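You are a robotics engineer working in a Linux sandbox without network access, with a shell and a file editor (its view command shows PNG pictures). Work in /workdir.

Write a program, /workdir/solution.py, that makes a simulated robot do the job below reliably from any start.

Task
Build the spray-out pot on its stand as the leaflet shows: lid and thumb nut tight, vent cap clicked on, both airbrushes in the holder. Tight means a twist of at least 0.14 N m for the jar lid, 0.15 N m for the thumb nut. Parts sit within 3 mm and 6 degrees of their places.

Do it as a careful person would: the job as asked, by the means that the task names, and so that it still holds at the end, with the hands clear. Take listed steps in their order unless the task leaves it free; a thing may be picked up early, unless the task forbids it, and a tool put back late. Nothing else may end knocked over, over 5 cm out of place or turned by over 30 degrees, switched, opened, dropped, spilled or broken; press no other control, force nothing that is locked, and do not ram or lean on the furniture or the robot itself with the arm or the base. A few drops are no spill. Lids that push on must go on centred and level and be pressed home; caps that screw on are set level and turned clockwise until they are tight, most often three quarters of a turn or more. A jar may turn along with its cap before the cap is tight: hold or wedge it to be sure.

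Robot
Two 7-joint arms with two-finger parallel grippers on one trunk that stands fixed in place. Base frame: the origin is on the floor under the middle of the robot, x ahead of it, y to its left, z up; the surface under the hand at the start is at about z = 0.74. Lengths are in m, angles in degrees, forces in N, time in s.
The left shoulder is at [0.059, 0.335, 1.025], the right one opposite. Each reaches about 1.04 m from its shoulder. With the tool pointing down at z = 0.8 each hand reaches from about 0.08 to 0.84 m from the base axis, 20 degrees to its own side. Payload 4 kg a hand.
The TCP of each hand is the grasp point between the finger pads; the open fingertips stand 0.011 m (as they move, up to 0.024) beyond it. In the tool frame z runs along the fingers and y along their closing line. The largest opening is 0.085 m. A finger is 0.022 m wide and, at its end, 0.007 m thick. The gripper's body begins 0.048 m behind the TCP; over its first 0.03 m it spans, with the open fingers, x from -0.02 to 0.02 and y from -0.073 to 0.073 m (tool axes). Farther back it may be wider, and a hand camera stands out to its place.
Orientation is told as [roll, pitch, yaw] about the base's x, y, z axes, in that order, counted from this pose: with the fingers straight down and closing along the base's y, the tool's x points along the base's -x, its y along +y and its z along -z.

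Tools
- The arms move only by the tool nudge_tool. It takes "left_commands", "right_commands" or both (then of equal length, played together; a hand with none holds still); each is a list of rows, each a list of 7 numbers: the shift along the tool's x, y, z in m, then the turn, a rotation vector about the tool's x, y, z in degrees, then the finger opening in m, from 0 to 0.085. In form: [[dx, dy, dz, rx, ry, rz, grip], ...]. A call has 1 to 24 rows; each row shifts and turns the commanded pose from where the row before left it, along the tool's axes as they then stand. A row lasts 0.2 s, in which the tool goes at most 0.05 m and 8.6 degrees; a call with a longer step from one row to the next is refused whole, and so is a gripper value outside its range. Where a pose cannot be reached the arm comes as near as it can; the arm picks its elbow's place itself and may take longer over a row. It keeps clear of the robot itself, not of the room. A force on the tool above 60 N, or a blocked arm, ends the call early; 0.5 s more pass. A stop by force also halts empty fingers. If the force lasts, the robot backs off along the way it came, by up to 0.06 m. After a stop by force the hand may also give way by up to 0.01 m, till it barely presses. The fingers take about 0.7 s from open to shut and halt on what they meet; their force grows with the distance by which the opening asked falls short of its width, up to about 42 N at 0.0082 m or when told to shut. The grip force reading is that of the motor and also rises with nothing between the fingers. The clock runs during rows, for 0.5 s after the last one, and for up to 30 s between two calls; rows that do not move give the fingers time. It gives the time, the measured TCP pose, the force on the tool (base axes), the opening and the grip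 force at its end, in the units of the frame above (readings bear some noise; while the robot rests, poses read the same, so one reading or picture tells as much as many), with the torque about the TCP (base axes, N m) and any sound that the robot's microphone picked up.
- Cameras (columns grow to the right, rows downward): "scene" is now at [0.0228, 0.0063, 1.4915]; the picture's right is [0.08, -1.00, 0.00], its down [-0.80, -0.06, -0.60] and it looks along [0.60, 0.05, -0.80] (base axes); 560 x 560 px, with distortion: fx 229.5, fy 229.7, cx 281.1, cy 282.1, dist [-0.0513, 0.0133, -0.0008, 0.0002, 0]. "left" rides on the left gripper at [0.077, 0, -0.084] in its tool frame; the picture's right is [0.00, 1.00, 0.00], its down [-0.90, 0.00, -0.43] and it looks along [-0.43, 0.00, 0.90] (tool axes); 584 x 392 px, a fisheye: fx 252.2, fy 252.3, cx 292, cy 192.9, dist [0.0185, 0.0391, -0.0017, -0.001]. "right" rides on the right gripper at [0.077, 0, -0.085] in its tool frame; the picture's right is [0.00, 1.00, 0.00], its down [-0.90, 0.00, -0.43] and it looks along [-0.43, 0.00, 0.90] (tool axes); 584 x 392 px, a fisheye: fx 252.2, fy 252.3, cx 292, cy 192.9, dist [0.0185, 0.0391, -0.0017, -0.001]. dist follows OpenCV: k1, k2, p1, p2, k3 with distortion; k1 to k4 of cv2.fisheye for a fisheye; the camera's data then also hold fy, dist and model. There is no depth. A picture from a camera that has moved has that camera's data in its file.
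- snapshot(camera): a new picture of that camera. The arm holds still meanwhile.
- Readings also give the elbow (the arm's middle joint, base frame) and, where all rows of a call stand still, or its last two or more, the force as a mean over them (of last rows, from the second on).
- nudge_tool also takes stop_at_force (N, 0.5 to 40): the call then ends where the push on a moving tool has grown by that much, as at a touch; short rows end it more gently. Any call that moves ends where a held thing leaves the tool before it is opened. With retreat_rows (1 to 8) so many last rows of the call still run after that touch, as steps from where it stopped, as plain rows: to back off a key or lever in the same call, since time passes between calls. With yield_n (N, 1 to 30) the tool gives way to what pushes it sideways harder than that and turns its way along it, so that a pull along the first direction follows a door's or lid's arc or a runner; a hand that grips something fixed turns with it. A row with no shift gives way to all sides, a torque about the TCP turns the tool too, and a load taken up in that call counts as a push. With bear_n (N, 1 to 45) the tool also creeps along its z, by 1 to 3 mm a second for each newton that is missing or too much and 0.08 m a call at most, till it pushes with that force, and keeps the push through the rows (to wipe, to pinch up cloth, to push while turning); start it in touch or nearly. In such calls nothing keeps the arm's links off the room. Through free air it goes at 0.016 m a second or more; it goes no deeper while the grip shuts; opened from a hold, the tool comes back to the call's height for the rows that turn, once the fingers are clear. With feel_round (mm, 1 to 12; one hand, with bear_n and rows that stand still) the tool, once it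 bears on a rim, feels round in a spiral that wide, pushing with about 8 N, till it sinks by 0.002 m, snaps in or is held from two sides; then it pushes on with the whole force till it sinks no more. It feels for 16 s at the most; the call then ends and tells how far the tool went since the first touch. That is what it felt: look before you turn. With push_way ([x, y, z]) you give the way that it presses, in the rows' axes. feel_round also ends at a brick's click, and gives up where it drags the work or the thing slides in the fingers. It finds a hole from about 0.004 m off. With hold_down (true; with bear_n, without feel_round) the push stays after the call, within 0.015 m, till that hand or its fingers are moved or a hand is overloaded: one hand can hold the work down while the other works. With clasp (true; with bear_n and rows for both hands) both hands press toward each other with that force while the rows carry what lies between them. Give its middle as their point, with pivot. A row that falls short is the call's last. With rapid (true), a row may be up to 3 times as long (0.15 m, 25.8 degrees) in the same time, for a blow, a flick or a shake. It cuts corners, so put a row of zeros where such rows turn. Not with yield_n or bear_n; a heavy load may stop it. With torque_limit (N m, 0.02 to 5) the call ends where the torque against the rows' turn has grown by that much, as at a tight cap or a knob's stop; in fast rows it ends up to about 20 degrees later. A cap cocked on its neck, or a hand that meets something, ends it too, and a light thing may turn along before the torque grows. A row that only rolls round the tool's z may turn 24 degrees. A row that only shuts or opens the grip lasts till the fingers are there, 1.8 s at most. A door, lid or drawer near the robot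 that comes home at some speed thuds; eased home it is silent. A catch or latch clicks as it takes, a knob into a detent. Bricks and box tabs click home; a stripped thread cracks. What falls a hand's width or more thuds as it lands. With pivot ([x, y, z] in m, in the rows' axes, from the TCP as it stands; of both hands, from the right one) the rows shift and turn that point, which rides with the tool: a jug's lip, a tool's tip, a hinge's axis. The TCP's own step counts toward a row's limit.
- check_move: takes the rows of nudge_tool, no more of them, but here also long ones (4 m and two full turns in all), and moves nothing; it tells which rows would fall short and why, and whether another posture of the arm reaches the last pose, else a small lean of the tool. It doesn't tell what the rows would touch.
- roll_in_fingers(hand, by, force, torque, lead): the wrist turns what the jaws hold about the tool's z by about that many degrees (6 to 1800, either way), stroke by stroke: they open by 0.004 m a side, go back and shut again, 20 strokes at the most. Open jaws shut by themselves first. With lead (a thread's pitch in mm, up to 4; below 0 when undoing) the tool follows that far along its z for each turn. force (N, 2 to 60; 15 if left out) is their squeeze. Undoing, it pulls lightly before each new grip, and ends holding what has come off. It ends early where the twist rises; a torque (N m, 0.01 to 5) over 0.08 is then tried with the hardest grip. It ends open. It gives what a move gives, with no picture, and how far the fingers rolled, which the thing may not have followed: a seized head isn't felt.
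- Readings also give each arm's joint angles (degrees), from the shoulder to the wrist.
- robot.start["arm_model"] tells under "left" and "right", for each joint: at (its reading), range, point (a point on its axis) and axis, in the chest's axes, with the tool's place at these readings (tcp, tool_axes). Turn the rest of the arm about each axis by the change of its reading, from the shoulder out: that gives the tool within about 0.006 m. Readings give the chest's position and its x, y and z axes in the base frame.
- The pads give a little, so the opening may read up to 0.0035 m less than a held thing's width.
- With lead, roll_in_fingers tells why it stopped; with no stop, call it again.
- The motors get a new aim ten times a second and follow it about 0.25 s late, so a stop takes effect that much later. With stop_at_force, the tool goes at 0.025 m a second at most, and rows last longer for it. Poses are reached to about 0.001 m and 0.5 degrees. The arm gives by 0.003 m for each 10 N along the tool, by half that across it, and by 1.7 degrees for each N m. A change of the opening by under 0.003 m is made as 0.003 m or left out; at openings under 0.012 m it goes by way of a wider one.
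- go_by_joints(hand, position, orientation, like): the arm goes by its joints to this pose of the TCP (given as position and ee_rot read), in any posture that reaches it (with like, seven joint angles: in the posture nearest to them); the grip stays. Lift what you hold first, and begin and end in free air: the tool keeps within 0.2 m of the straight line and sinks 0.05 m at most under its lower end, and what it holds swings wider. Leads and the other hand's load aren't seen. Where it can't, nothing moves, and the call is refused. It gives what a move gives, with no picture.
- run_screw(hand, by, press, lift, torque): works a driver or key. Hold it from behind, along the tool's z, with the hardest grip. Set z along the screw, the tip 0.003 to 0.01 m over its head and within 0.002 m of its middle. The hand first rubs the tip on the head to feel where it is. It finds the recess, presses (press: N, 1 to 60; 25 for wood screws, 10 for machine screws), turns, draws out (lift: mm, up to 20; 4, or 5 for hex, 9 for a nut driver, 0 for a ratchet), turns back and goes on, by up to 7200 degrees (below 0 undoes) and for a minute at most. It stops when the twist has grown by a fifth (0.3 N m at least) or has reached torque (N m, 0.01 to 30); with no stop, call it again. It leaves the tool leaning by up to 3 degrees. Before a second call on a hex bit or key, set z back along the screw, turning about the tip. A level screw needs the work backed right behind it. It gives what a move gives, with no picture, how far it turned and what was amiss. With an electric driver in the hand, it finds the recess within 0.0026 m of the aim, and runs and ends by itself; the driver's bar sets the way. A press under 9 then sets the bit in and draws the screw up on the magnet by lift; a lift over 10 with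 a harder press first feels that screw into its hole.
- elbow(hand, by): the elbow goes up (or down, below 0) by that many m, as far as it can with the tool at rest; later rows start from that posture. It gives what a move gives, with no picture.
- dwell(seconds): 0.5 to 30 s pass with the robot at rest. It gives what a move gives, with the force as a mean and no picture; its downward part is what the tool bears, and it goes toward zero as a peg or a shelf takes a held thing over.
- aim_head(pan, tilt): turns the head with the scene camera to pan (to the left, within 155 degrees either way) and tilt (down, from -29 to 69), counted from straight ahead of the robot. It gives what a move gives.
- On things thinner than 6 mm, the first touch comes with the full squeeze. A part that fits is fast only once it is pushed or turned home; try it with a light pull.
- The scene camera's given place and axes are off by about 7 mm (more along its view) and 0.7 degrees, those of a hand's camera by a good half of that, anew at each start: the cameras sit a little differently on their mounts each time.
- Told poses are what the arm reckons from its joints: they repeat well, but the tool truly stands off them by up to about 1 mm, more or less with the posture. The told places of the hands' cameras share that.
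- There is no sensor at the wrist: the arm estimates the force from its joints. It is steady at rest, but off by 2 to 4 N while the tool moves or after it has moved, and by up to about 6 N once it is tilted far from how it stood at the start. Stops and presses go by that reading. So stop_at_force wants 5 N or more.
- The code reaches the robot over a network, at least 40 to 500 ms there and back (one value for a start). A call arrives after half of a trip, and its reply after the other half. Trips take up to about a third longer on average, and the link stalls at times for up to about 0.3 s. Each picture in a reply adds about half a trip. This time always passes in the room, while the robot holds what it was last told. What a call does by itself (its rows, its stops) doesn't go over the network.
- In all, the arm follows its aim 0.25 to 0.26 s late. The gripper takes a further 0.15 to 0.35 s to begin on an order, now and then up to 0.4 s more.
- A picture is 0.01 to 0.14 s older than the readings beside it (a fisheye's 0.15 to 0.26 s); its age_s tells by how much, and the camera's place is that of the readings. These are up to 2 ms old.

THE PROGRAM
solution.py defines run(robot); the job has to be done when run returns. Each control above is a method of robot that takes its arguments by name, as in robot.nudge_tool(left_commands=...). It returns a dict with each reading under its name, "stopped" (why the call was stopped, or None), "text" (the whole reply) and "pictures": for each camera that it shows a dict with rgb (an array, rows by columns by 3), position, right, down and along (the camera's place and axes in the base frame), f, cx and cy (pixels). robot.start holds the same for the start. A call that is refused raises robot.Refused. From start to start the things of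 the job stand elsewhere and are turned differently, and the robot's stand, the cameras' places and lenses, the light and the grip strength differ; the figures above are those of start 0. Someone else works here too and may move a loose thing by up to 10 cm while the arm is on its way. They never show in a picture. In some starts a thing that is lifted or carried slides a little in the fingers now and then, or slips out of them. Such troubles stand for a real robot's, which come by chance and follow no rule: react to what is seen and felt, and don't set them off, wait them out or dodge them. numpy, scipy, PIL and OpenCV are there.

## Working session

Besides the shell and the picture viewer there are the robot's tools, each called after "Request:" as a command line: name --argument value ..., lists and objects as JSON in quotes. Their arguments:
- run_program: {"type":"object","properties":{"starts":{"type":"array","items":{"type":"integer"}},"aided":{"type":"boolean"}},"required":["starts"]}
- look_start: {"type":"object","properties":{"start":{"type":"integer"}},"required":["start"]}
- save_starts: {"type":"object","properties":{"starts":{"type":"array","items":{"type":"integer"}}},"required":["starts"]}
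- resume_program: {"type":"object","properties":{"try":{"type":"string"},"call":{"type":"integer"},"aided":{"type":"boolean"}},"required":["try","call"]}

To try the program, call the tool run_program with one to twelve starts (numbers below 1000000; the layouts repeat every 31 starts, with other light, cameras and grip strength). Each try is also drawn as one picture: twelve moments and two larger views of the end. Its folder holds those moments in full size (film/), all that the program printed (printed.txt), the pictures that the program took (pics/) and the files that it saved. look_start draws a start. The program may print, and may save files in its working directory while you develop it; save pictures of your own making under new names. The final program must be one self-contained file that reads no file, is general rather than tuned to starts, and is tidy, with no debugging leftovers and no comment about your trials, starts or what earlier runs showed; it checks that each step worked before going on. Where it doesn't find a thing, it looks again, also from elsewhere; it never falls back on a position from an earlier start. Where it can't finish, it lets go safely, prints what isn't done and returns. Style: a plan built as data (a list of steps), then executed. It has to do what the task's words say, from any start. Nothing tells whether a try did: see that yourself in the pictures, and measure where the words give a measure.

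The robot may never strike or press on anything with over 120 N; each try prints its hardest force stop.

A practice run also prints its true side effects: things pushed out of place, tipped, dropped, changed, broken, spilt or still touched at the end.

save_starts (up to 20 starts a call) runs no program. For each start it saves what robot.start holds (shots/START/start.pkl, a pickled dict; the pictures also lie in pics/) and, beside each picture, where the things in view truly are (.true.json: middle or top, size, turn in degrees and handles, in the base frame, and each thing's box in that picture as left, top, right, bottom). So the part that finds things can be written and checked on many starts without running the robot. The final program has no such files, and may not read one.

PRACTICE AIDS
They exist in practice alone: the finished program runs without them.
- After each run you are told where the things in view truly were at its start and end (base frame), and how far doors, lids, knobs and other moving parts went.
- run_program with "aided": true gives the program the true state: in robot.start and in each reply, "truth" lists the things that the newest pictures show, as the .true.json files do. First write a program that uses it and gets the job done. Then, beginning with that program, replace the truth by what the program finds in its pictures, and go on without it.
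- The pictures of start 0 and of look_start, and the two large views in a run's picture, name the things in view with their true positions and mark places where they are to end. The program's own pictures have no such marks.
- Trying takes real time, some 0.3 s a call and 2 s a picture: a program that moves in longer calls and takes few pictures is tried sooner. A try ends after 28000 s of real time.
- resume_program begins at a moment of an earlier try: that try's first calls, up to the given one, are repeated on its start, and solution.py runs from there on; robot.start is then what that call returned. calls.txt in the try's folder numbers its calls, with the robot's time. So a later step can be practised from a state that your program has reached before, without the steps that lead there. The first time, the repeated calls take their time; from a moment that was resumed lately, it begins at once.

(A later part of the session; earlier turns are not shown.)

```bash
cd /workdir && cat src/f_work.py
```

```text
# ---------------------------------------------------------------- moving, looking, picking up

SURVEY = [((0.08, 0.05), 0, -15, 0.22), ((0.15, 0.22), 20, 0, 0.25), ((-0.03, 0.26), 60, 22, 0.27),
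          ((-0.06, 0.07), 115, 15, 0.25), ((-0.02, 0.14), 180, 5, 0.25)]
TRAVEL_MARGIN = 0.015
DRAG_LENGTH = 0.045


@dataclass
class Move:
    """How a part gets from where it is to a target."""
    cost: float
    arm: Arm
    grasp: Grasp
    opening: float
    target: np.ndarray


def standoff(part, grasp):
    """How far the hand has to back away for its fingers to be well clear of the part."""
    return fingertip(0.012) - apply(inverse(grasp), part.shape.corners)[:, 2].min() + 0.018


class Worker:
    """The robot at the bench."""

    def __init__(self, robot):
        self.robot, self.bench = robot, Bench()
        self.arms, self.used_places = [Arm(robot, name) for name in HANDS], []

    def other(self, arm):
        return self.arms[arm is self.arms[0]]

    def carrier(self, part):
        return next((arm for arm in self.arms if arm.load is part), None)

    def room(self, arm, pose):
        """Clearance of a hand and its load from all else."""
        body, obstacles = arm.body(pose), self.bench.obstacles(arm.load) + self.other(arm).body()
        return min(clearance(body, obstacles), self.bench.height(body))

    def route(self, arm, start, goal):
        """The lowest clear way between two poses: the share of the wanted room that it has, and its poses."""
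        def room(pose):
            posture = arm.posture(pose)
            in_reach = posture.possible and posture.slack > 0 and 7 < posture.roll < 353
            return self.room(arm, pose) if in_reach else -1

        ends, best = (start, goal), (0.0, [])
        far = norm((goal - start)[:2, 3]) > 0.04 or gap(*ends)[1] > 25
        for level in (0, 0.045, 0.07, 0.095, 0.12, 0.145, 0.17, 0.2, 0.24, 0.28)[far:]:
            lifts = [level + TABLE_HEIGHT - min(thing.skin[:, 2].min() for thing in arm.body(end)) for end in ends]
            up, over = (arm.drawn_in(shifted(end, Z * lift)) if lift > 0.004 else end for end, lift in zip(ends, lifts))
            legs = [(straight(start, up, 0.02) * (up is not start), room(start)),
                    (arm.sweep(up, over, 0.02, 12), 1 if far else min(map(room, ends))),
                    (straight(over, goal, 0.02) * (over is not goal), room(goal))]
            share = min((room(pose) + np.clip(2 * MM - tight, 0, 4 * MM)) / np.clip(0.85 * tight, 1.7 * MM, TRAVEL_MARGIN)
                        for leg, tight in legs for pose in leg)
            if share > best[0]:
                best = min(share, 1), [up] * (up is not start) + arm.sweep(up, over) + [goal] * (over is not goal)
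            if share >= 1:
                break
        return best

    def steer(self, arm, goal):
        """Take the hand to a pose. If need be, the other hand makes room, or the way leads past home."""
        (share, poses), other = self.route(arm, arm.aim, goal), self.other(arm)
        if share < 0.6 and not other.load:
            room, away = self.route(other, other.aim, other.home)
            if room > max(share, 0.3):
                other.cruise(away)
                share, poses = self.route(arm, arm.aim, goal)
        if share < 0.6:
            (out, there), (back, onward) = self.route(arm, arm.aim, arm.home), self.route(arm, arm.home, goal)
            if min(out, back) > share:
                share, poses = min(out, back), there + onward
        if share < 0.3:
            arm.shunned.append(goal)
            raise Trouble(f"the {arm.name} hand has no clear way")
        arm.cruise(poses)

    def untangle(self, arm):
        """Bring an arm that has got into an odd posture back into its usual one. Tells whether it had to."""
        tangled = arm.tangled
        if tangled:
            self.back_off(arm)
            arm.go(arm.drawn_in(shifted(arm.aim, Z * (arm.home - arm.aim)[2, 3])))
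            arm.unfold()
        return tangled

    def travel(self, arm, goal):
        goal = arm.drawn_in(goal)
        self.untangle(arm)
        self.steer(arm, goal)
        if self.untangle(arm):
            self.steer(arm, goal)

    def park(self, arm):
        if gap(arm.aim, arm.home)[0] > 0.01:
            self.travel(arm, arm.home)

    def look(self, arm, register=True):
        arm.rest()
        picture = self.robot.snapshot(camera=arm.name)["pictures"][arm.name]
        view = View(picture, arm, arm.opening, self.other(arm).body()[:1])
        if register:
            self.bench.balance(view)
            self.bench.register(view)
            arm.believe(view.tool)
        return view

    def vantage(self, thing, arms, earlier=(), elevation=45, distance=0.17):
        """The arm and the pose, if any, for a picture of a thing from another side than the earlier views."""
        options, centre = [], thing.centre
        for arm, pose in itertools.product(arms, viewpoints()):
            eye, pose = apply(pose, CAMERA[:3, 3]), shifted(pose, centre)
            apart = arm.side * (apply(pose, -WRIST * Z) - apply(self.other(arm).aim, -WRIST * Z))[1]
            cost = arm.strain(pose) if apart > 0.2 else math.inf
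            if cost < math.inf:
                cost += abs(90 - angle(eye, Z) - elevation) / 20 + abs(norm(eye) - distance) / 0.06
                cost += angle(pose[:3, 2], -Z) / 40 + norm((pose - arm.aim)[:3, 3]) / 0.3
                cost += abs(arm.posture(pose).roll - arm.posture(arm.aim).roll) / 150
                cost += sum(max(65 - angle(eye, view.pose[:3, 3] - centre), 0) / 15 for view in earlier)
                options.append((cost, arm, pose))
        best, points = (math.inf, None, None), thing.skin[::3]
        for cost, arm, pose in sorted(options, key=lambda option: option[0]):
            if cost >= best[0]:
                break
            eye, other = apply(pose, CAMERA[:3, 3]), self.other(arm)
            cost += 6 * (1 - in_sight(points, eye, self.bench.things(thing) + other.body()[:1]).mean())
            if cost < best[0] and self.room(arm, pose) > 0.025 and self.bench.height(arm.body(pose)) > 0.045:
                at_work = [other.body(shifted(backed(other.aim, back), lift * Z))[0]
                           for back in (0, 0.06) for lift in (-0.03, 0.03)]
                if clearance(arm.body(pose), at_work) > 0.02:
                    best = cost, arm, pose
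        return best[1:] if best[1] else None

    def look_at(self, thing, earlier=(), elevation=45, distance=0.17):
        vantage = self.vantage(thing, self.arms, earlier, elevation, distance)
        if not vantage:
            raise Trouble(f"there is no view of the {thing.name}")
        self.travel(*vantage)
        return self.look(vantage[0])

    def both_views(self, arm, part):
        """A picture from a hand that is over a part, and one from the side with the other hand."""
        views, other = [self.look(arm)], self.other(arm)
        ahead = apply(inverse(other.aim @ CAMERA), part.centre)
        open_view = in_sight(part.skin, apply(other.aim, CAMERA[:3, 3]), self.bench.things(part)).mean() > 0.5
        in_place = other.load or (norm(ahead) < 0.23 and angle(ahead, Z) < 32 and open_view)
        vantage = None if in_place else self.vantage(part, [other], views, elevation=30)
        if vantage:
            self.travel(*vantage)
        return views + [self.look(other)]

    def tour(self, register):
        """Pictures of the whole board from many sides, with each hand."""
        views = []
        for arm in self.arms:
            self.park(self.other(arm))
            for (x, y), yaw, pitch, distance in SURVEY:
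                target = apply(self.bench.board.pose, (x, y * arm.side, 0))
                for lean in range(0, 60, 2):
                    rot = turn(np.cross(target - arm.shoulder, Z), lean) @ turn(Z, yaw * arm.side) @ turn(Y, pitch) @ DOWN
                    pose = frame(target - rot @ apply(CAMERA, distance * Z), rot)
                    while pose[2, 3] < TABLE_HEIGHT + 0.145 or self.room(arm, pose) < 0.02:
                        pose = shifted(pose, 0.005 * Z)
                    if arm.posture(pose).reach < 0.715:
                        break
                if arm.strain(pose) < math.inf:
                    self.travel(arm, pose)
                    views.append(self.look(arm, register))
        return views

    def survey(self):
        """Find the board, calibrate the hands' cameras on it and find the parts."""
        bench, views = self.bench, []
        for arm in self.arms:
            arm.unfold()
        for x, y in ((0.5, 0.2), (0.4, 0.4), (0.6, 0.15)):
            for arm in self.arms:
                arm.go(frame((x, y * arm.side, TABLE_HEIGHT + 0.28), turn(Z, 20 * arm.side) @ DOWN))
                views.append(self.look(arm, register=False))
            if bench.find_board(views):
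                break
        else:
            raise Trouble("the board with the stand is not to be seen")
        for view in views:
            bench.balance(view)
        bench.find_leaflet(views)
        bench.parts["post"].pose = bench.board.pose @ frame(POST_STORE)
        views += self.tour(register=False)
        if not bench.calibrate(views):
            raise Trouble("the pictures of the stand do not agree")
        bench.find_leaflet(views)
        for part in bench.parts.values():
            bench.find(part, views)

    def search(self, part):
        """Find a part again: on what is under its last place, or near there, or anywhere on the bench."""
        bench, part.support = self.bench, None
        if part.pose is not None:
            while min(clearance([part], bench.obstacles(part)), bench.height([part])) > 2 * MM:
                part.pose = shifted(part.pose, -2 * MM * Z)
            views = []
            for elevation, distance in ((70, 0.26), (50, 0.21), (50, 0.21), (40, 0.21)):
                views.append(self.look_at(part, views, elevation, distance))
            if bench.find(part, views):
                return
            bench.track(part, views, leeway(3, 4), leeway(10, 30))
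            if agreement(part, views, bench.things(part)) > part.seen_from:
                part.doubtful = False
                return
        part.pose = None
        views = self.tour(register=True)
        for loose in bench.parts.values():
            if loose.support is None and (loose.doubtful or not bench.shows(loose, views)):
                bench.find(loose, views)
        if part.doubtful:
            raise Trouble(f"the {part.name} is not to be seen")

    def locate(self, part):
        """Clear up any doubt about where a part is, putting it down first if it is held."""
        if part.doubtful and self.carrier(part):
            self.set_aside(part)
        if part.doubtful:
            self.search(part)

    def choose(self, part, grips, targets, lean=100):
        """The best way to take a part to one of the targets, the hand leaning there by no more than lean."""
        bench, carrier = self.bench, self.carrier(part)
        options = [(0, carrier, Grasp(inverse(carrier.hold), carrier.width, 0))] if carrier else []
        for arm, grasp in itertools.product(self.arms * (not carrier), list(grasps(grips))):
            take = part.pose @ grasp.tool
            if take[2, 2] < -0.3:
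                cost = grasp.cost + max(arm.strain(take), arm.strain(backed(take, 0.05))) + angle(take[:3, 2], -Z) / 40
                options.append((cost + max(-arm.side * (take[1, 3] + targets[0][1, 3]), -0.1) / 0.2, arm, grasp))
        best, obstacles = Move(math.inf, None, None, 0, None), bench.obstacles(part)

        def crowding(arm, grasp, poses, spare):
            hands = [arm.body(pose, grasp.width + spare)[0] for pose in poses]
            fits = bench.height(hands[:1]) > 0.4 * MM
            room = clearance(hands, obstacles) if fits else 0
            return 4 * float(ramp(room, 0.012, 0)) ** 2 if room > 1.2 * MM else math.inf

        for cost, arm, grasp in sorted(options, key=lambda option: option[0]):
            if cost >= best.cost:
                break
            gives = [target @ grasp.tool for target in targets]
            strains = [max(arm.strain(give), arm.strain(shifted(give, 0.04 * Z))) + angle(give[:3, 2], -Z) / 60
                       if angle(give[:3, 2], -Z) <= lean else math.inf for give in gives]
            if cost + min(strains) >= best.cost:
                continue
            take, extra, opening = part.pose @ grasp.tool, 0, 0
            if not carrier:
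                clear = [clearance(arm.body(take, grasp.width + spare)[:1], [part]) > -0.3 * MM
                         for spare in (0.003, 0.012, 0.024)]
                if not all(clear[:2]):
                    continue
                spares = (0.022, 0.012) if clear[2] else (0.012,)
                approach = [backed(take, back) for back in (0, 0.025, 0.05)]
                extra, opening = min((crowding(arm, grasp, approach, spare) + (0.022 - spare) / 0.012,
                                      grasp.width + spare) for spare in spares)
            roll = arm.posture(take).roll
            cost += extra + abs(roll - arm.posture(arm.aim).roll) / 300
            costs = [cost + strain + abs(arm.posture(give).roll - roll) / 200 for strain, give in zip(strains, gives)]
            for k in np.argsort(costs):
                if costs[k] >= best.cost:
                    break
                total = costs[k] + 0.5 * crowding(arm, grasp, [gives[k], backed(gives[k], 0.04)], 0.012)
                if total < best.cost:
                    best = Move(total, arm, grasp, opening, targets[k])
        return best if best.arm else None

    def pick(self, part, move):
        """Look at the part from just over it, close on it and lift it."""
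        arm, bench, grasp = move.arm, self.bench, move.grasp
        self.park(self.other(arm))
        if arm.load is part:
            return
        arm.jaws(move.opening)
        self.travel(arm, backed(part.pose @ grasp.tool, standoff(part, grasp.tool)))
        view, before = self.look(arm), part.pose
        bench.follow(part, [view], leeway((4, 4, 0.2), (0.3, 0.3, 4)), COARSE + FINE)
        if not bench.shows(part, [view]) or gap(before, part.pose)[0] > 0.005:
            part.pose, part.doubtful = before, True
            raise Trouble(f"the {part.name} is no longer where it was")
        take = part.pose @ grasp.tool
        arm.go(backed(take, standoff(part, grasp.tool) - 0.012))
        if arm.touch(take, 9) and gap(arm.aim, take)[0] > 0.003:
            part.doubtful = True
            raise Trouble(f"the fingers met something on their way to the {part.name}")
        arm.grip(part, grasp.width)
        arm.hold = inverse(grasp.tool)
        lift = 0.02
        while lift < 0.06 and clearance(arm.body(shifted(arm.aim, lift * Z))[1:], bench.obstacles(part)) < 0.006:
            lift += 0.008
        arm.go(shifted(arm.aim, lift * Z), step=0.008)

    def release(self, arm):
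        part, arm.load = arm.load, None
        arm.jaws(arm.opening + 0.012)
        arm.go(self.way_out(arm, standoff(part, inverse(arm.hold))), step=0.012)

    def free_places(self, part, avoid):
        """Roomy places on the board that are not far from a part, not tried yet, and handy for the nearer arm."""
        bench = self.bench
        arm = self.carrier(part) or min(self.arms, key=lambda a: norm(a.shoulder - part.centre))
        places = apply(bench.board.pose, grid(BOARD_LOW + 0.035, BOARD_HIGH - 0.035, 0.02).reshape(-1, 3))
        skin = np.vstack([thing.skin for thing in bench.obstacles(part) + list(avoid)])
        room = np.linalg.norm((places[:, None] - skin)[..., :2], axis=2).min(1)
        room[bench.stand.distance(places + 0.005 * Z) < 0] = 0
        strain = [arm.strain(frame(place + 0.08 * Z, turn(Z, 180) @ DOWN)) for place in places]
        cost = 9 * ramp(room, part.shape.radius + 0.06, 0) + strain + np.linalg.norm(places - part.centre, axis=1) / 0.2
        chosen = list(self.used_places)
        for _ in range(3):
            chosen.append(places[np.argmin(cost + sum(3 * (np.linalg.norm(places - p, axis=1) < 0.1) for p in chosen))])
        return chosen[-3:]

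    def resting_poses(self, part, avoid):
        """Sets of poses in which a part could be put down, the best first. For awkward holds, the later
        sets are just over the board, and the last ones have the hand upright."""
        bench, places, carrier = self.bench, self.free_places(part, avoid), self.carrier(part)
        yield [bench.board.pose @ store for store in part.stores if not part.doubtful]
        for lift, rest, place in itertools.product((0, 0.01), part.rests, places):
            spin = 360 if abs(rest[2, 2]) > 0.99 or part.shape is BRUSH else part.period % 360 or 60
            attitudes = [turn(Z, a) @ rest @ turn(Z, b) for a in range(0, 360, 30) for b in range(0, 360, spin)]
            yield [shifted(bench.lowered(part.shape, rot, place), lift * Z)
                   for rot in attitudes if abs(rot[0, 2]) < 0.55 or lift]
        for lift, place in itertools.product((0, 0.01, 0.02), places if carrier else []):
            attitudes = [turn(Z, yaw) @ DOWN @ carrier.hold[:3, :3] for yaw in range(0, 360, 30)]
            yield [shifted(bench.lowered(part.shape, rot, place), lift * Z) for rot in attitudes]

    def set_aside(self, part, avoid=()):
        """Put a part on a free place of the board, upright if that can be done, to take it anew from there."""
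        bench = self.bench
        for targets in self.resting_poses(part, avoid) if len(self.used_places) < 12 else []:
            targets = [t for t in targets if clearance([part.at(t)], bench.things(part, bench.board)) > 0.005]
            move = self.choose(part, part.grips + part.rough_grips, targets) if targets else None
            if move:
                break
        else:
            if not self.carrier(part):
                self.drag(part)
            raise Trouble(f"the {part.name} cannot be taken to a better place")
        self.pick(part, move)
        arm, give = move.arm, move.target @ move.grasp.tool
        self.travel(arm, shifted(give, (0.035 + part.doubtful * part.shape.radius) * Z))
        arm.touch(shifted(give, -(bench.height(arm.body(give)) + 0.006) * Z), 6, 0.003)
        part.doubtful = True
        self.used_places.append(part.centre)
        self.release(arm)

    def drag(self, part):
        """Set the shut fingertips on a part that has no room for a grasp, and draw it into the open."""
        obstacles, top = self.bench.obstacles(part), part.centre
        while part.distance(top[None])[0] < 0:
            top = top + 0.5 * MM * Z

        def rooms(thing, way):
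            return np.array([clearance([thing.at(shifted(thing.pose, share * way))], obstacles)
                             for share in np.linspace(0, 1, 5)])

        ways = [DRAG_LENGTH * turn(Z, yaw) @ X for yaw in range(0, 360, 15)]
        way = max(ways, key=lambda way: rooms(part, way).mean() + 3 * rooms(part, way).min()
                  + min(self.bench.height([part.at(shifted(part.pose, way))]), 0))
        touches = [grasp.tool for grasp in grasps([Grip(0, 0, pitches=(0, 45, -45, 60), base=frame(top))])]
        options = [(arm.strain(pose) + arm.strain(shifted(pose, way)) + angle(pose[:3, 2], -Z) / 30, arm, pose)
                   for arm, pose in itertools.product(self.arms, touches)]
        for cost, arm, pose in sorted(options, key=lambda option: option[0]):
            hand = arm.body(pose, 0)[0]
            if cost < math.inf and min(*rooms(hand, way), *rooms(hand, -0.04 * pose[:3, 2])) > 1.5 * MM:
                self.park(self.other(arm))
                arm.jaws(0)
                self.travel(arm, backed(pose, 0.04))
                part.pose, part.doubtful = shifted(part.pose, way), True
                arm.touch(backed(pose, -0.005), 6, 0.003)
                arm.bear(straight(arm.aim, shifted(arm.aim, way), 0.003), 8, stop_at_force=14)
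                arm.go(self.way_out(arm, 0.04), step=0.012)
                return

    def way_out(self, arm, distance):
        """The roomiest place this far back from where a hand is: along its fingers, upwards, or in between."""
        def room(way):
            rooms = [self.room(arm, shifted(arm.aim, share * distance * way)) for share in np.linspace(0.1, 1, 10)]
            return np.mean(np.minimum(rooms, TRAVEL_MARGIN) + 9 * np.minimum(rooms, 2 * MM))

        back = -arm.aim[:3, 2]
        ways = [unit(back + rise * Z) for rise in (0, 0.2, 0.5, 1, 2)] + [Z]
        return arm.drawn_in(shifted(arm.aim, distance * max(ways, key=room)))

    def back_off(self, arm):
        """Give way to whatever presses on a hand, and feel its way out into the clear."""
        if norm(arm.force) > 12:
            arm.touch(shifted(arm.aim, 0.02 * unit(arm.force)), 15)
        room, goal = self.room(arm, arm.aim), self.way_out(arm, 0.045)
        if room < min(0.012, self.room(arm, goal)):
            arm.touch(goal, 15)

    def recover(self):
        """Bring both hands into the clear, keeping hold of loose parts only, and look for the stand if need be."""
        for arm in sorted(self.arms, key=lambda a: -a.aim[2, 3]):
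            arm.rest()
            arm.believe(arm.pose)
            if arm.load and arm.load.support:
                self.release(arm)
            if not arm.load and arm.asked == 0:
                arm.jaws(arm.opening + 0.012)
            if self.bench.board.pose is not None:
                self.back_off(arm)
        if self.bench.stand_moved:
            self.bench.find_stand(self.tour(register=False))
```

```bash
cd /workdir && cat src/c_vision.py
```

```text
# ---------------------------------------------------------------- pictures

WOOD_COLOUR = np.array([165.0, 140.0, 108.0])
WIDE = [(18, True)] * 3
COARSE = [(9, True)] * 3 + [(5, True)] * 2
FINE = [(4, False)] * 2 + [(3, False)] * 2 + [(2, False)] * 2


def ramp(value, zero, one):
    return np.clip((value - zero) / (one - zero), 0, 1)


def likeness(image, colour):
    """How much each pixel of a balanced picture looks like a colour of the kit, from 0 to 1."""
    r, g, b = np.moveaxis(image + 4, -1, 0)
    light = (r + g + b) / 3
    grey = ramp(np.abs(r - b) / light, 0.34, 0.16)
    tests = {
        "red": lambda: ramp((r - g) / r, 0.2, 0.45) * ramp((g - b) / r, 0.25, 0.13),
        "blue": lambda: ramp((b - r) / b, 0.12, 0.42) * ramp((b - g) / b, 0.05, 0.2) * ramp(b, 25, 50),
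        "brass": lambda: ramp((g - b) / g, 0.28, 0.5) * ramp((r - g) / r, 0.5, 0.38),
        "white": lambda: 0.4 * ramp(light, 75, 115) * grey + 0.6 * ramp(b, 135, 185) * ramp(g, 160, 195),
        "paper": lambda: ramp(g, 140, 175) * ramp(np.abs(r - b) / light, 0.34, 0.25),
        "black": lambda: ramp(light, 118, 88) * grey,
        "slate": lambda: grey,
        "wood": lambda: ramp((r - b) / light, 0.14, 0.32) * ramp((r - g) / r, 0.4, 0.28),
        "glass": lambda: ramp((g - 0.56 * r - 0.44 * b) / light, 0.01, 0.09) * ramp((r - b) / light, 0.55, 0.4)
        * ramp((b - r) / light, 0.35, 0.2),
    }
    return tests[colour]().astype(np.float32)


def sample(image, pixels, mode=cv2.INTER_LINEAR):
    pixels = np.asarray(pixels, np.float32)
    if pixels.ndim == 2:
        return sample(image, pixels[:, None], mode)[:, 0]
    return cv2.remap(image, pixels[..., 0], pixels[..., 1], mode)


def in_sight(points, eye, things):
    """Which points none of the things hides from the eye. The jar is clear."""
    seen, rays = np.ones(len(points), bool), unit(points - eye)
    for thing in things:
        towards = thing.centre - eye
        near = seen & (towards @ towards - (rays @ towards) ** 2 < thing.shape.radius ** 2)
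        if thing.shape is not JAR and near.any():
            back = inverse(thing.pose)
            shrink = -0.8 * MM if thing.name == "hand" else 0.6 * MM
            seen[near] = ~thing.shape.hides(apply(back, points[near]), apply(back, eye), shrink)
    return seen


class View:
    """A picture from a hand's camera. The arm holds the correction of the camera's mount; slip is
    this picture's own small correction of the told pose."""

    def __init__(self, picture, arm, opening, others=()):
        axes = np.stack([picture["right"], picture["down"], picture["along"]], 1)
        self.told = frame(picture["position"], Rotation.from_matrix(axes).as_matrix())
        self.arm, self.opening, self.others, self.slip = arm, opening, list(others), np.zeros(6)
        self.focal = np.array([picture["f"], picture.get("fy", picture["f"])])
        self.middle = np.array([picture["cx"], picture["cy"]]) - 0.5
        self.lens = np.r_[np.asarray(picture["dist"])[::-1], 1.0]
        self.image = cv2.GaussianBlur(np.asarray(picture["rgb"], np.float32), (0, 0), 0.7)
        self.gain, self.maps = np.ones(3), {}
        rows, columns = np.indices(self.image.shape[:2])
        self.inside = (np.hypot(columns - self.middle[0], rows - self.middle[1]) < 1.12 * self.focal[0]).astype(np.uint8)
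        self.inside[:4] = self.inside[-4:] = 0

    @property
    def pose(self):
        return twisted(self.told, self.slip, self.told[:3, 3]) @ self.arm.mount

    @property
    def tool(self):
        return twisted(self.told, self.slip, self.told[:3, 3]) @ inverse(CAMERA)

    @property
    def hand(self):
        return Thing("hand", jaws_shape(round(self.opening / MM)), self.tool)

    def project(self, points):
        local = apply(inverse(self.pose), points)
        aside = np.linalg.norm(local[..., :2], axis=-1, keepdims=True) + 1e-12
        off_axis = np.minimum(np.arctan2(aside, local[..., 2:]), 1.6)
        return self.middle + self.focal * local[..., :2] / aside * off_axis * np.polyval(self.lens, off_axis ** 2)

    def read(self, image, points, things=()):
        """The image's values at many points, and which of them no hand or thing covers."""
        free = self.inside.copy()
        for thing in [self.hand] + self.others + list(things):
            for piece in thing.shape.solids:
                outline = cv2.convexHull(self.project(apply(thing.pose, piece.skin())).astype(np.int32))
                cv2.fillConvexPoly(free, outline, 0)
        pixels = self.project(points)
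        return sample(image, pixels), sample(cv2.erode(free, np.ones((5, 5))), pixels, cv2.INTER_NEAREST) > 0

    def balance(self, wood, things):
        """Scale the channels so that these points of the board show its usual colour."""
        values, seen = self.read(self.image, wood, things)
        if seen.sum() > 20:
            self.arm.gain = self.gain * WOOD_COLOUR / np.maximum(np.median(values[seen], axis=0), 1)
        self.image = (self.image * self.arm.gain / self.gain).astype(np.float32)
        self.gain, self.maps = self.arm.gain, {}

    def colour(self, name):
        if name not in self.maps:
            self.maps[name] = likeness(self.image, name)
        return self.maps[name]

    def sees(self, points, things):
        """Which points are in the picture, with neither a hand nor one of the things before them."""
        framed = sample(self.inside, self.project(points), cv2.INTER_NEAREST) > 0
        return framed & in_sight(points, self.pose[:3, 3], [self.hand] + self.others + list(things))


class Trace:
    """The edges of a thing that one view should show."""

    def __init__(self, thing, view, others):
        self.thing, self.view, shape = thing, view, thing.shape
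        eye = apply(inverse(thing.pose), view.pose[:3, 3])
        edges = [piece.edges(eye) for piece in shape.pieces]
        points, tangents = joined(edges)
        kinds = np.repeat([(bool(p.colour), p.soft) for p in shape.pieces], [len(e[0]) for e in edges], axis=0)
        keep = np.ones(len(points), bool) if others is None else view.sees(apply(thing.pose, points), others)
        if shape is not JAR:
            keep[keep] = ~shape.hides(points[keep], eye)
        points, tangents, (painted, soft) = points[keep], tangents[keep], kinds[keep].T
        aside = unit(np.cross(points - eye, tangents)) * 0.9 * MM
        left, right = (shape.painted.hides(eye + 3 * (points - eye + sign * aside), eye, 0.0) for sign in (1, -1))
        outline = (left != right) & painted
        keep = outline | ~soft
        self.points, self.outline = points[keep], outline[keep]
        self.tangents = np.where(left[:, None], -tangents, tangents)[keep]

    def place(self):
        """Points in the room, their pixels, and the directions along and across (outward on an outline)."""
        points = apply(self.thing.pose, self.points)
        pixels = self.view.project(points)
        along = unit(self.view.project(apply(self.thing.pose, self.points + 0.1 * MM * self.tangents)) - pixels)
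        return points, pixels, along, along[:, ::-1] * (-1, 1)

    def match(self, reach, by_colour):
        """Look across each edge for the picture's edge: points, normals, offsets (pixels), weights."""
        points, pixels, along, across = self.place()
        by_colour = by_colour and self.outline.sum() > 8
        image = self.view.colour(self.thing.shape.colour) if by_colour else self.view.image
        steps = np.arange(-reach - 1, reach + 1.01, 0.5)
        lines = pixels[:, None] + steps[:, None] * across[:, None]
        strips = [sample(image, lines + k * along[:, None], cv2.INTER_CUBIC) for k in (-1.2, 0, 1.2)]
        profile = sum(strips) / 3
        drop = profile[:, :-2] - profile[:, 2:]
        slope = 60 * np.maximum(drop, 0) * self.outline[:, None] if by_colour else np.linalg.norm(drop, axis=2)
        before, peak, after = slope[:, :-2], slope[:, 1:-1], slope[:, 2:]
        steps = steps[2:-2]
        merit = np.where((peak >= before) & (peak > after), peak ** 0.7 * np.exp(-(steps / reach) ** 2), 0)
        best = (np.arange(len(points)), merit.argmax(1))
        bend = np.minimum(before[best] - 2 * peak[best] + after[best], -1e-6)
        offsets = steps[best[1]] + np.clip(0.25 * (before[best] - after[best]) / bend, -0.5, 0.5)
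        askew = 0 if by_colour else np.sum((strips[0] - strips[2])[:, 2:-2][best] ** 2, axis=1)
        return points, across, offsets, (merit[best] > 0) * peak[best] ** 2 / (peak[best] ** 2 + 1.5 * askew + 20)

    def merit(self):
        """Per point, how well it lies on an edge; per outline point, how well the colour ends there."""
        _, _, offsets, weights = self.match(2, False)
        points, pixels, _, across = self.place()
        slack = 0.5 + 0.3 * MM * self.view.focal[0] / norm(points[0] - self.view.pose[:3, 3])
        contrast = np.zeros(0)
        if self.outline.any():
            inner, outer = (sample(self.view.colour(self.thing.shape.colour), (pixels + k * across)[self.outline])
                            for k in (-2, 2.5))
            contrast = inner - outer
        return weights * np.exp(-(offsets / slack) ** 2), contrast


def traces(thing, views, others):
    found = [Trace(thing, view, others) for view in views]
    return [trace for trace in found if len(trace.points) > 8]


def agreement(thing, views, others):
    """How well the views bear out the thing's pose, from 0 to 1."""
    merits = [trace.merit() for trace in traces(thing, views, others)]
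    if not merits:
        return 0.0
    on_edge, contrast = joined(merits)
    edges = float(on_edge.sum()) / (len(on_edge) + 6)
    return edges if len(contrast) < 8 or thing.shape is JAR else math.sqrt(edges * max(contrast.mean(), 0))


def evidence(thing, views, others):
    """How much more of the thing's edges the views show than chance would."""
    return sum(float(np.sum(trace.merit()[0] - 0.4)) for trace in traces(thing, views, others))


def leeway(shift, degrees, axes=np.eye(3)):
    """Prior on a pose: spreads (mm and degrees) along and about the given axes, as an information matrix."""
    spread = np.r_[np.broadcast_to(shift, 3) * MM, np.radians(np.broadcast_to(degrees, 3))]
    both = np.kron(np.eye(2), axes)
    return both @ np.diag(1 / np.maximum(spread, 1e-6) ** 2) @ both.T


def fit(priors, views, others=(), passes=COARSE + FINE, slip=False, mounts=False, pads=False):
    """Move things (a dict of thing: leeway) until their edges lie on those in the views. With slip, each
    view's own pose is corrected too; with mounts, the cameras are calibrated; pads adds the fingers' marks."""
    things = list(priors)
    arms = list(dict.fromkeys(view.arm for view in views)) if mounts else []
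    loose = list(views) if slip else []
    slot = {item: np.arange(6) + 6 * k for k, item in enumerate(things + loose + arms)}
    prior = block_diag(*priors.values(), *[leeway(0.3, 0.05)] * len(loose), *[leeway(6, 0.6)] * len(arms))
    moved = np.zeros(len(prior))
    for view in loose:
        moved[slot[view]] = view.slip
    for count, (reach, by_colour) in enumerate(passes):
        if count % 3 == 0:
            seen = [trace for thing in things
                    for trace in traces(thing, views, [t for t in list(others) + things if t is not thing])]
            if pads:
                seen += [Trace(Thing("pads", pad_marks(v.opening), v.tool), v, None) for v in views]
        normal, pull = prior.copy(), -prior @ moved
        for trace in seen:
            view, thing = trace.view, trace.thing
            if thing.name == "pads":
                thing.pose = view.tool
            points, across, offsets, weights = trace.match(reach, by_colour)
            pixels = view.project(points + 1e-6 * np.vstack([np.zeros(3), np.eye(3)])[:, None])
            rate = np.sum((pixels[1:] - pixels[0]) * across, axis=2).T / 1e-6
            eye = view.pose
            levers = np.cross(points - eye[:3, 3], rate)
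            blocks = {view.arm: -np.hstack([rate @ eye[:3, :3], levers @ eye[:3, :3]])} if mounts else {}
            if thing in slot:
                blocks[thing] = np.hstack([rate, np.cross(points - thing.centre, rate)])
                blocks.update({view: -np.hstack([rate, levers])} if slip else {})
            columns, jacobian = np.concatenate([slot[item] for item in blocks]), np.hstack(list(blocks.values()))
            weights = weights / (1 + (offsets / (0.25 * reach)) ** 2) / (0.4 * reach) ** 2
            normal[np.ix_(columns, columns)] += jacobian.T @ (jacobian * weights[:, None])
            pull[columns] += jacobian.T @ (weights * offsets)
        step = np.linalg.solve(normal, pull)
        moved += step
        for thing in things:
            thing.pose = twisted(thing.pose, step[slot[thing]], thing.centre)
        for view in loose:
            view.slip = moved[slot[view]]
        for arm in arms:
            arm.mount = arm.mount @ twisted(np.eye(4), step[slot[arm]], np.zeros(3))
```

```bash
cd /workdir && cat src/e_arm.py; grep -n "wrist\|def reply" -A0 dev/sim.py
```

```text
# ---------------------------------------------------------------- the arms

UPPER_ARM, FOREARM, WRIST = 0.4208, 0.3143, 0.3095
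ROWS_PER_CALL = 24
LEFT_THE_TOOL = "left the tool"
HOME_JOINTS = [-22, 20, 0, 90, 0, 70, 130]


class Trouble(Exception):
    """Something did not go as it should."""


class Posture(NamedTuple):
    """How a wrist stands: its distance from the shoulder, how far it is bent, to which side
    (0: downwards), and its roll from its stop."""
    reach: float
    bend: float
    side: float
    roll: float

    @property
    def slack(self):
        """By about how many degrees the wrist is safe from flipping over."""
        return min(self.bend - 0.3 * abs(self.side), 130 - abs(self.side))

    @property
    def possible(self):
        return self.reach < 0.722 and self.bend < 112


def forearm_axes(wrist):
    """The axes of a forearm (z along it, y level) that ends at this offset from the shoulder, with the elbow up."""
    cosine = (FOREARM ** 2 + norm(wrist) ** 2 - UPPER_ARM ** 2) / (2 * FOREARM * norm(wrist))
    pitch = angle(wrist, Z) + math.degrees(math.acos(np.clip(cosine, -1, 1)))
    return turn(Z, heading(wrist)) @ turn(Y, pitch)


def between(start, goal, share):
    """The pose that lies this share of the straight way from start to goal."""
    rot = Rotation.from_rotvec(share * rotvec(goal[:3, :3] @ start[:3, :3].T), degrees=True).as_matrix()
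    return frame(start[:3, 3] + share * (goal[:3, 3] - start[:3, 3]), rot @ start[:3, :3])


def straight(start, goal, step, degrees=8.4):
    """Poses on the straight way to a goal."""
    count = max(1, math.ceil(max(np.divide(gap(start, goal), (step, degrees)))))
    return [between(start, goal, k / count) for k in range(1, count + 1)]


def backed(tool, distance):
    return shifted(tool, -distance * tool[:3, 2])


def clearance(movers, obstacles):
    """The least distance of some things from others; beyond 3 cm it is not told."""
    least = 0.03
    for mover in movers:
        points = mover.skin
        for obstacle in obstacles:
            skin = obstacle.skin
            near = np.all((points > skin.min(0) - 0.03) & (points < skin.max(0) + 0.03), axis=1)
            if near.any():
                close = np.all((skin > points[near].min(0) - 0.03) & (skin < points[near].max(0) + 0.03), axis=1)
                least = min([least, obstacle.distance(points[near]).min(), *mover.distance(skin[close])])
    return least


class Arm:
    """One arm. Its aim is where the tool is believed to be under the pose last commanded."""

    def __init__(self, robot, name):
        self.robot, self.name, self.side = robot, name, 1 if name == "left" else -1
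        chest = frame(robot.start["chest position"], np.array(robot.start["chest axes"]).T)
        self.shoulder = apply(chest, (0.059, 0.335 * self.side, 0))
        self.home = frame((0.45, 0.5 * self.side, 1.03), turn(Z, 70 * self.side) @ DOWN)
        self.mount, self.gain, self.shunned = np.eye(4), np.ones(3), []
        self.load, self.hold, self.width, self.heard = None, None, 0.0, ""
        self.note(robot.start)
        self.aim, self.asked = self.pose, min(self.opening, FULL_OPENING)

    def note(self, reply):
        """Take in the readings of a reply. Tells why the call was stopped, if it was."""
        attitude = Rotation.from_euler("xyz", reply[self.name + "_ee_rot"], degrees=True).as_matrix() @ DOWN
        self.pose = frame(reply[self.name + "_position"], attitude)
        self.opening, self.force = reply[self.name + "_opening"], reply[self.name + "_wrist_force"]
        self.text = reply["text"]
        joints, self.elbow = reply[self.name + "_joint angles"], reply[self.name + "_elbow"]
        self.tangled = abs(joints[0]) > 135 or abs(joints[2]) > 85 or abs(joints[4]) > 130 or joints[5] < 0
        self.heard += str(reply.get("heard", ""))
        return reply["stopped"]

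    def believe(self, aim):
        self.aim = aim
        if self.load:
            self.load.pose = aim @ self.hold

    def body(self, pose=None, opening=None):
        """The hand, and what it holds, as they stand or would stand at a pose."""
        pose = self.aim if pose is None else pose
        hand = Thing("hand", hand_shape(round((self.opening if opening is None else opening) / MM)), pose)
        return [hand, self.load.at(pose @ self.hold)] if self.load else [hand]

    def wrist(self, pose):
        return apply(pose, -WRIST * Z) - self.shoulder

    def upper_arm(self, pose):
        return self.wrist(pose) - FOREARM * forearm_axes(self.wrist(pose))[:, 2]

    def posture(self, pose):
        wrist = self.wrist(pose)
        rot = forearm_axes(wrist).T @ pose[:3, :3]
        return Posture(norm(wrist), angle(rot[:, 2], Z), heading(rot[:, 2]), heading(-rot[2]) % 360)

    def strain(self, pose):
        """How awkward a pose is for the arm; infinite where it cannot be reached."""
        posture, wrist = self.posture(pose), self.wrist(pose)
        (reach, bend, _, roll), across = posture, -self.side * (self.shoulder + wrist)[1]
        if not (0.3 < reach < 0.719 and bend < 110 and posture.slack > 16 and 12 < roll < 348 and across < 0.24):
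            return math.inf
        elbow_out = self.upper_arm(pose) @ unit(wrist * (1, 1, 0))
        excesses = [(reach - 0.69) / 0.03, (bend - 95) / 15, (32 - posture.slack) / 8, (abs(roll - 180) - 125) / 50,
                    (across - 0.16) / 0.05, (0.08 - elbow_out) / 0.05]
        excesses += [6 - norm(wrist - self.wrist(failed)) / 0.02 for failed in self.shunned]
        return sum(max(excess, 0) for excess in excesses)

    def drawn_in(self, pose):
        """The pose, moved towards the shoulder if it is beyond reach."""
        inward = -unit(self.wrist(pose) * (1, 1, 0))
        nearer = (shifted(pose, distance * inward) for distance in np.arange(0, 0.15, 0.004))
        return next((near for near in nearer if self.posture(near).possible), pose)

    def sweep(self, start, goal, step=0.04, degrees=7.5):
        """Poses on a way to a goal on which the wrist's joints turn evenly, so that none of them
        meets its stop. The tool does not sink under the straight line."""
        ends = [np.r_[self.posture(end), end[2, 3], self.wrist(end)] for end in (start, goal)]

        def poses(count):
            for reach, bend, side, roll, height, *out in np.linspace(*ends, count + 1)[1:-1]:
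                wrist = reach * unit(out)
                rot = forearm_axes(wrist) @ turn(Z, side) @ turn(Y, bend) @ turn(Z, -roll)
                place = self.shoulder + wrist + WRIST * rot[:, 2]
                yield self.drawn_in(frame(place + max(height - place[2], 0) * Z, rot))
            yield goal

        rough = [start, *poses(6)]
        return list(poses(math.ceil(6 * np.max(np.divide(list(map(gap, rough, rough[1:])), (step, degrees))))))

    def play(self, poses, **options):
        """Go through poses, one a row. Tells why the move was stopped, if it was."""
        for first in range(0, len(poses), ROWS_PER_CALL):
            chunk = poses[first:first + ROWS_PER_CALL]
            steps = [inverse(a) @ b for a, b in zip([self.aim] + chunk, chunk)]
            rows = [np.r_[step[:3, 3], rotvec(step[:3, :3]), self.asked].round(6).tolist() for step in steps]
            stopped = self.note(self.robot.nudge_tool(**{self.name + "_commands": rows}, **options))
            short = "out of reach" in self.text or gap(self.pose, chunk[-1])[0] > 0.012
            self.believe(self.pose if stopped or short or "bear_n" in options else between(chunk[-1], self.pose, 0.2))
            if self.load and (self.opening < 0.5 * self.width or LEFT_THE_TOOL in (stopped or "")):
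                part, self.load = self.load, None
                part.doubtful = True
                raise Trouble(f"the {part.name} has slipped out of the fingers")
            if stopped or (short and "bear_n" not in options):
                return stopped or "it fell short"
        return None

    def go(self, *goals, step=0.045):
        """Move through free air. Empty fingers that come off a thing are no reason to stop."""
        stopped = self.play([pose for a, b in zip([self.aim, *goals], goals) for pose in straight(a, b, step)])
        if stopped and LEFT_THE_TOOL in stopped:
            self.go(*goals[np.argmin([np.dot(gap(self.aim, goal), (200, 1)) for goal in goals]):], step=step)
        elif stopped:
            self.shunned.append(goals[-1])
            raise Trouble(f"the {self.name} arm was stopped: {stopped}")

    def cruise(self, poses):
        """Go a longer way. The elbow sinks as the hand turns, so it is raised between the stretches."""
        stretch = []
        for pose in poses:
            stretch.append(pose)
            if pose is poses[-1] or angle(pose[:3, 2], self.aim[:3, 2]) > 25 or gap(pose, self.aim)[1] > 80:
                self.go(*stretch)
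                stretch, sag = [], (self.shoulder + self.upper_arm(self.pose) - self.elbow)[2]
                if sag > 0.015:
                    self.note(self.robot.elbow(hand=self.name, by=round(float(sag), 3)))
                    self.believe(self.pose)
                    self.go(pose)

    def touch(self, goal, force, step=0.005):
        """Move slowly towards a goal. Tells whether the tool met something on the way."""
        return self.play(straight(self.aim, goal, step), stop_at_force=force) is not None

    def bear(self, poses, force, **options):
        """Go through poses, pushing straight down with a force."""
        self.play(poses, bear_n=force, push_way=(-Z @ self.aim[:3, :3]).round(4).tolist(), **options)

    def press(self, force, **options):
        """Bear straight down, and ease off again."""
        self.bear([self.aim] * 8, force, **options)
        self.bear([self.aim] * 8, 4)

    def jaws(self, opening):
        self.asked = float(np.clip(opening, 0, FULL_OPENING))
        self.play([self.aim])

    def grip(self, part, width):
        self.jaws(0)
        if abs(self.opening - width) > 0.004:
            part.doubtful = part.support is None
            raise Trouble(f"the fingers did not close on the {part.name}")
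        self.load, self.hold, self.width, self.heard = part, inverse(self.aim) @ part.pose, width, ""

    def roll(self, by, torque, pitch):
        """Turn what is between the fingers. Tells how far they rolled, and whether the twist rose to the torque."""
        lead = {"lead": pitch} if pitch else {}
        reply = self.robot.roll_in_fingers(hand=self.name, by=by, force=40, torque=round(torque, 3), **lead)
        stopped = self.note(reply) or ""
        self.believe(self.pose)
        self.asked = min(self.opening, FULL_OPENING)
        return math.copysign(reply.get("fingers rolled", 0), by), "torque asked" in stopped

    def rest(self, seconds=0.5):
        self.note(self.robot.dwell(seconds=seconds))

    def unfold(self):
        """Go home by the joints, into the posture that all other moves start from."""
        attitude = Rotation.from_matrix(self.home[:3, :3] @ DOWN).as_euler("xyz", degrees=True)
        stopped = self.note(self.robot.go_by_joints(hand=self.name, position=self.home[:3, 3].tolist(),
                                                    orientation=attitude.tolist(), like=HOME_JOINTS))
        self.believe(self.pose)
        if stopped:
            raise Trouble(f"the {self.name} arm was stopped: {stopped}")


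# ---------------------------------------------------------------- grasps and viewpoints

@dataclass
class Grasp:
    """Where the tool is in the frame of the part that it holds."""
    tool: np.ndarray
    width: float
    cost: float


def grasps(grips):
    for grip in grips:
        tip = fingertip(grip.width * MM)
        for azimuth, pitch in itertools.product(grip.azimuths, grip.pitches):
            side, rot = 1 if pitch >= 0 else -1, turn(Y, pitch) @ DOWN
            lowest_corner = np.array([side * (11 - 20 * min(abs(pitch), 90) / 90), 0, grip.floor]) * MM
            tool = frame(lowest_corner - rot @ (-side * 11 * MM, 0, tip), rot)
            yield Grasp(grip.base @ frame(rot=turn(Z, azimuth)) @ tool, grip.width * MM, grip.cost + abs(pitch) / 12)


@functools.lru_cache(maxsize=None)
def viewpoints():
    """Tool poses, as upright as may be, from which the camera has the origin well in view."""
    poses = []
    for distance, elevation, azimuth, yaw in itertools.product((0.17, 0.21, 0.26), (25, 40, 55, 75),
                                                               range(0, 360, 30), range(0, 360, 45)):
        eye, rot = turn(Z, azimuth) @ turn(Y, -elevation) @ X * distance, turn(Z, yaw) @ DOWN
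        gaze = rot @ turn(Y, -15) @ Z
        rot = turn(np.cross(eye, gaze), max(angle(gaze, -eye) - 14, 0)) @ rot
        if rot[2, 2] < -0.6:
            poses.append(frame(eye - rot @ CAMERA[:3, 3], rot))
    return poses
31:    def reply(s,text='',stopped=None):
```

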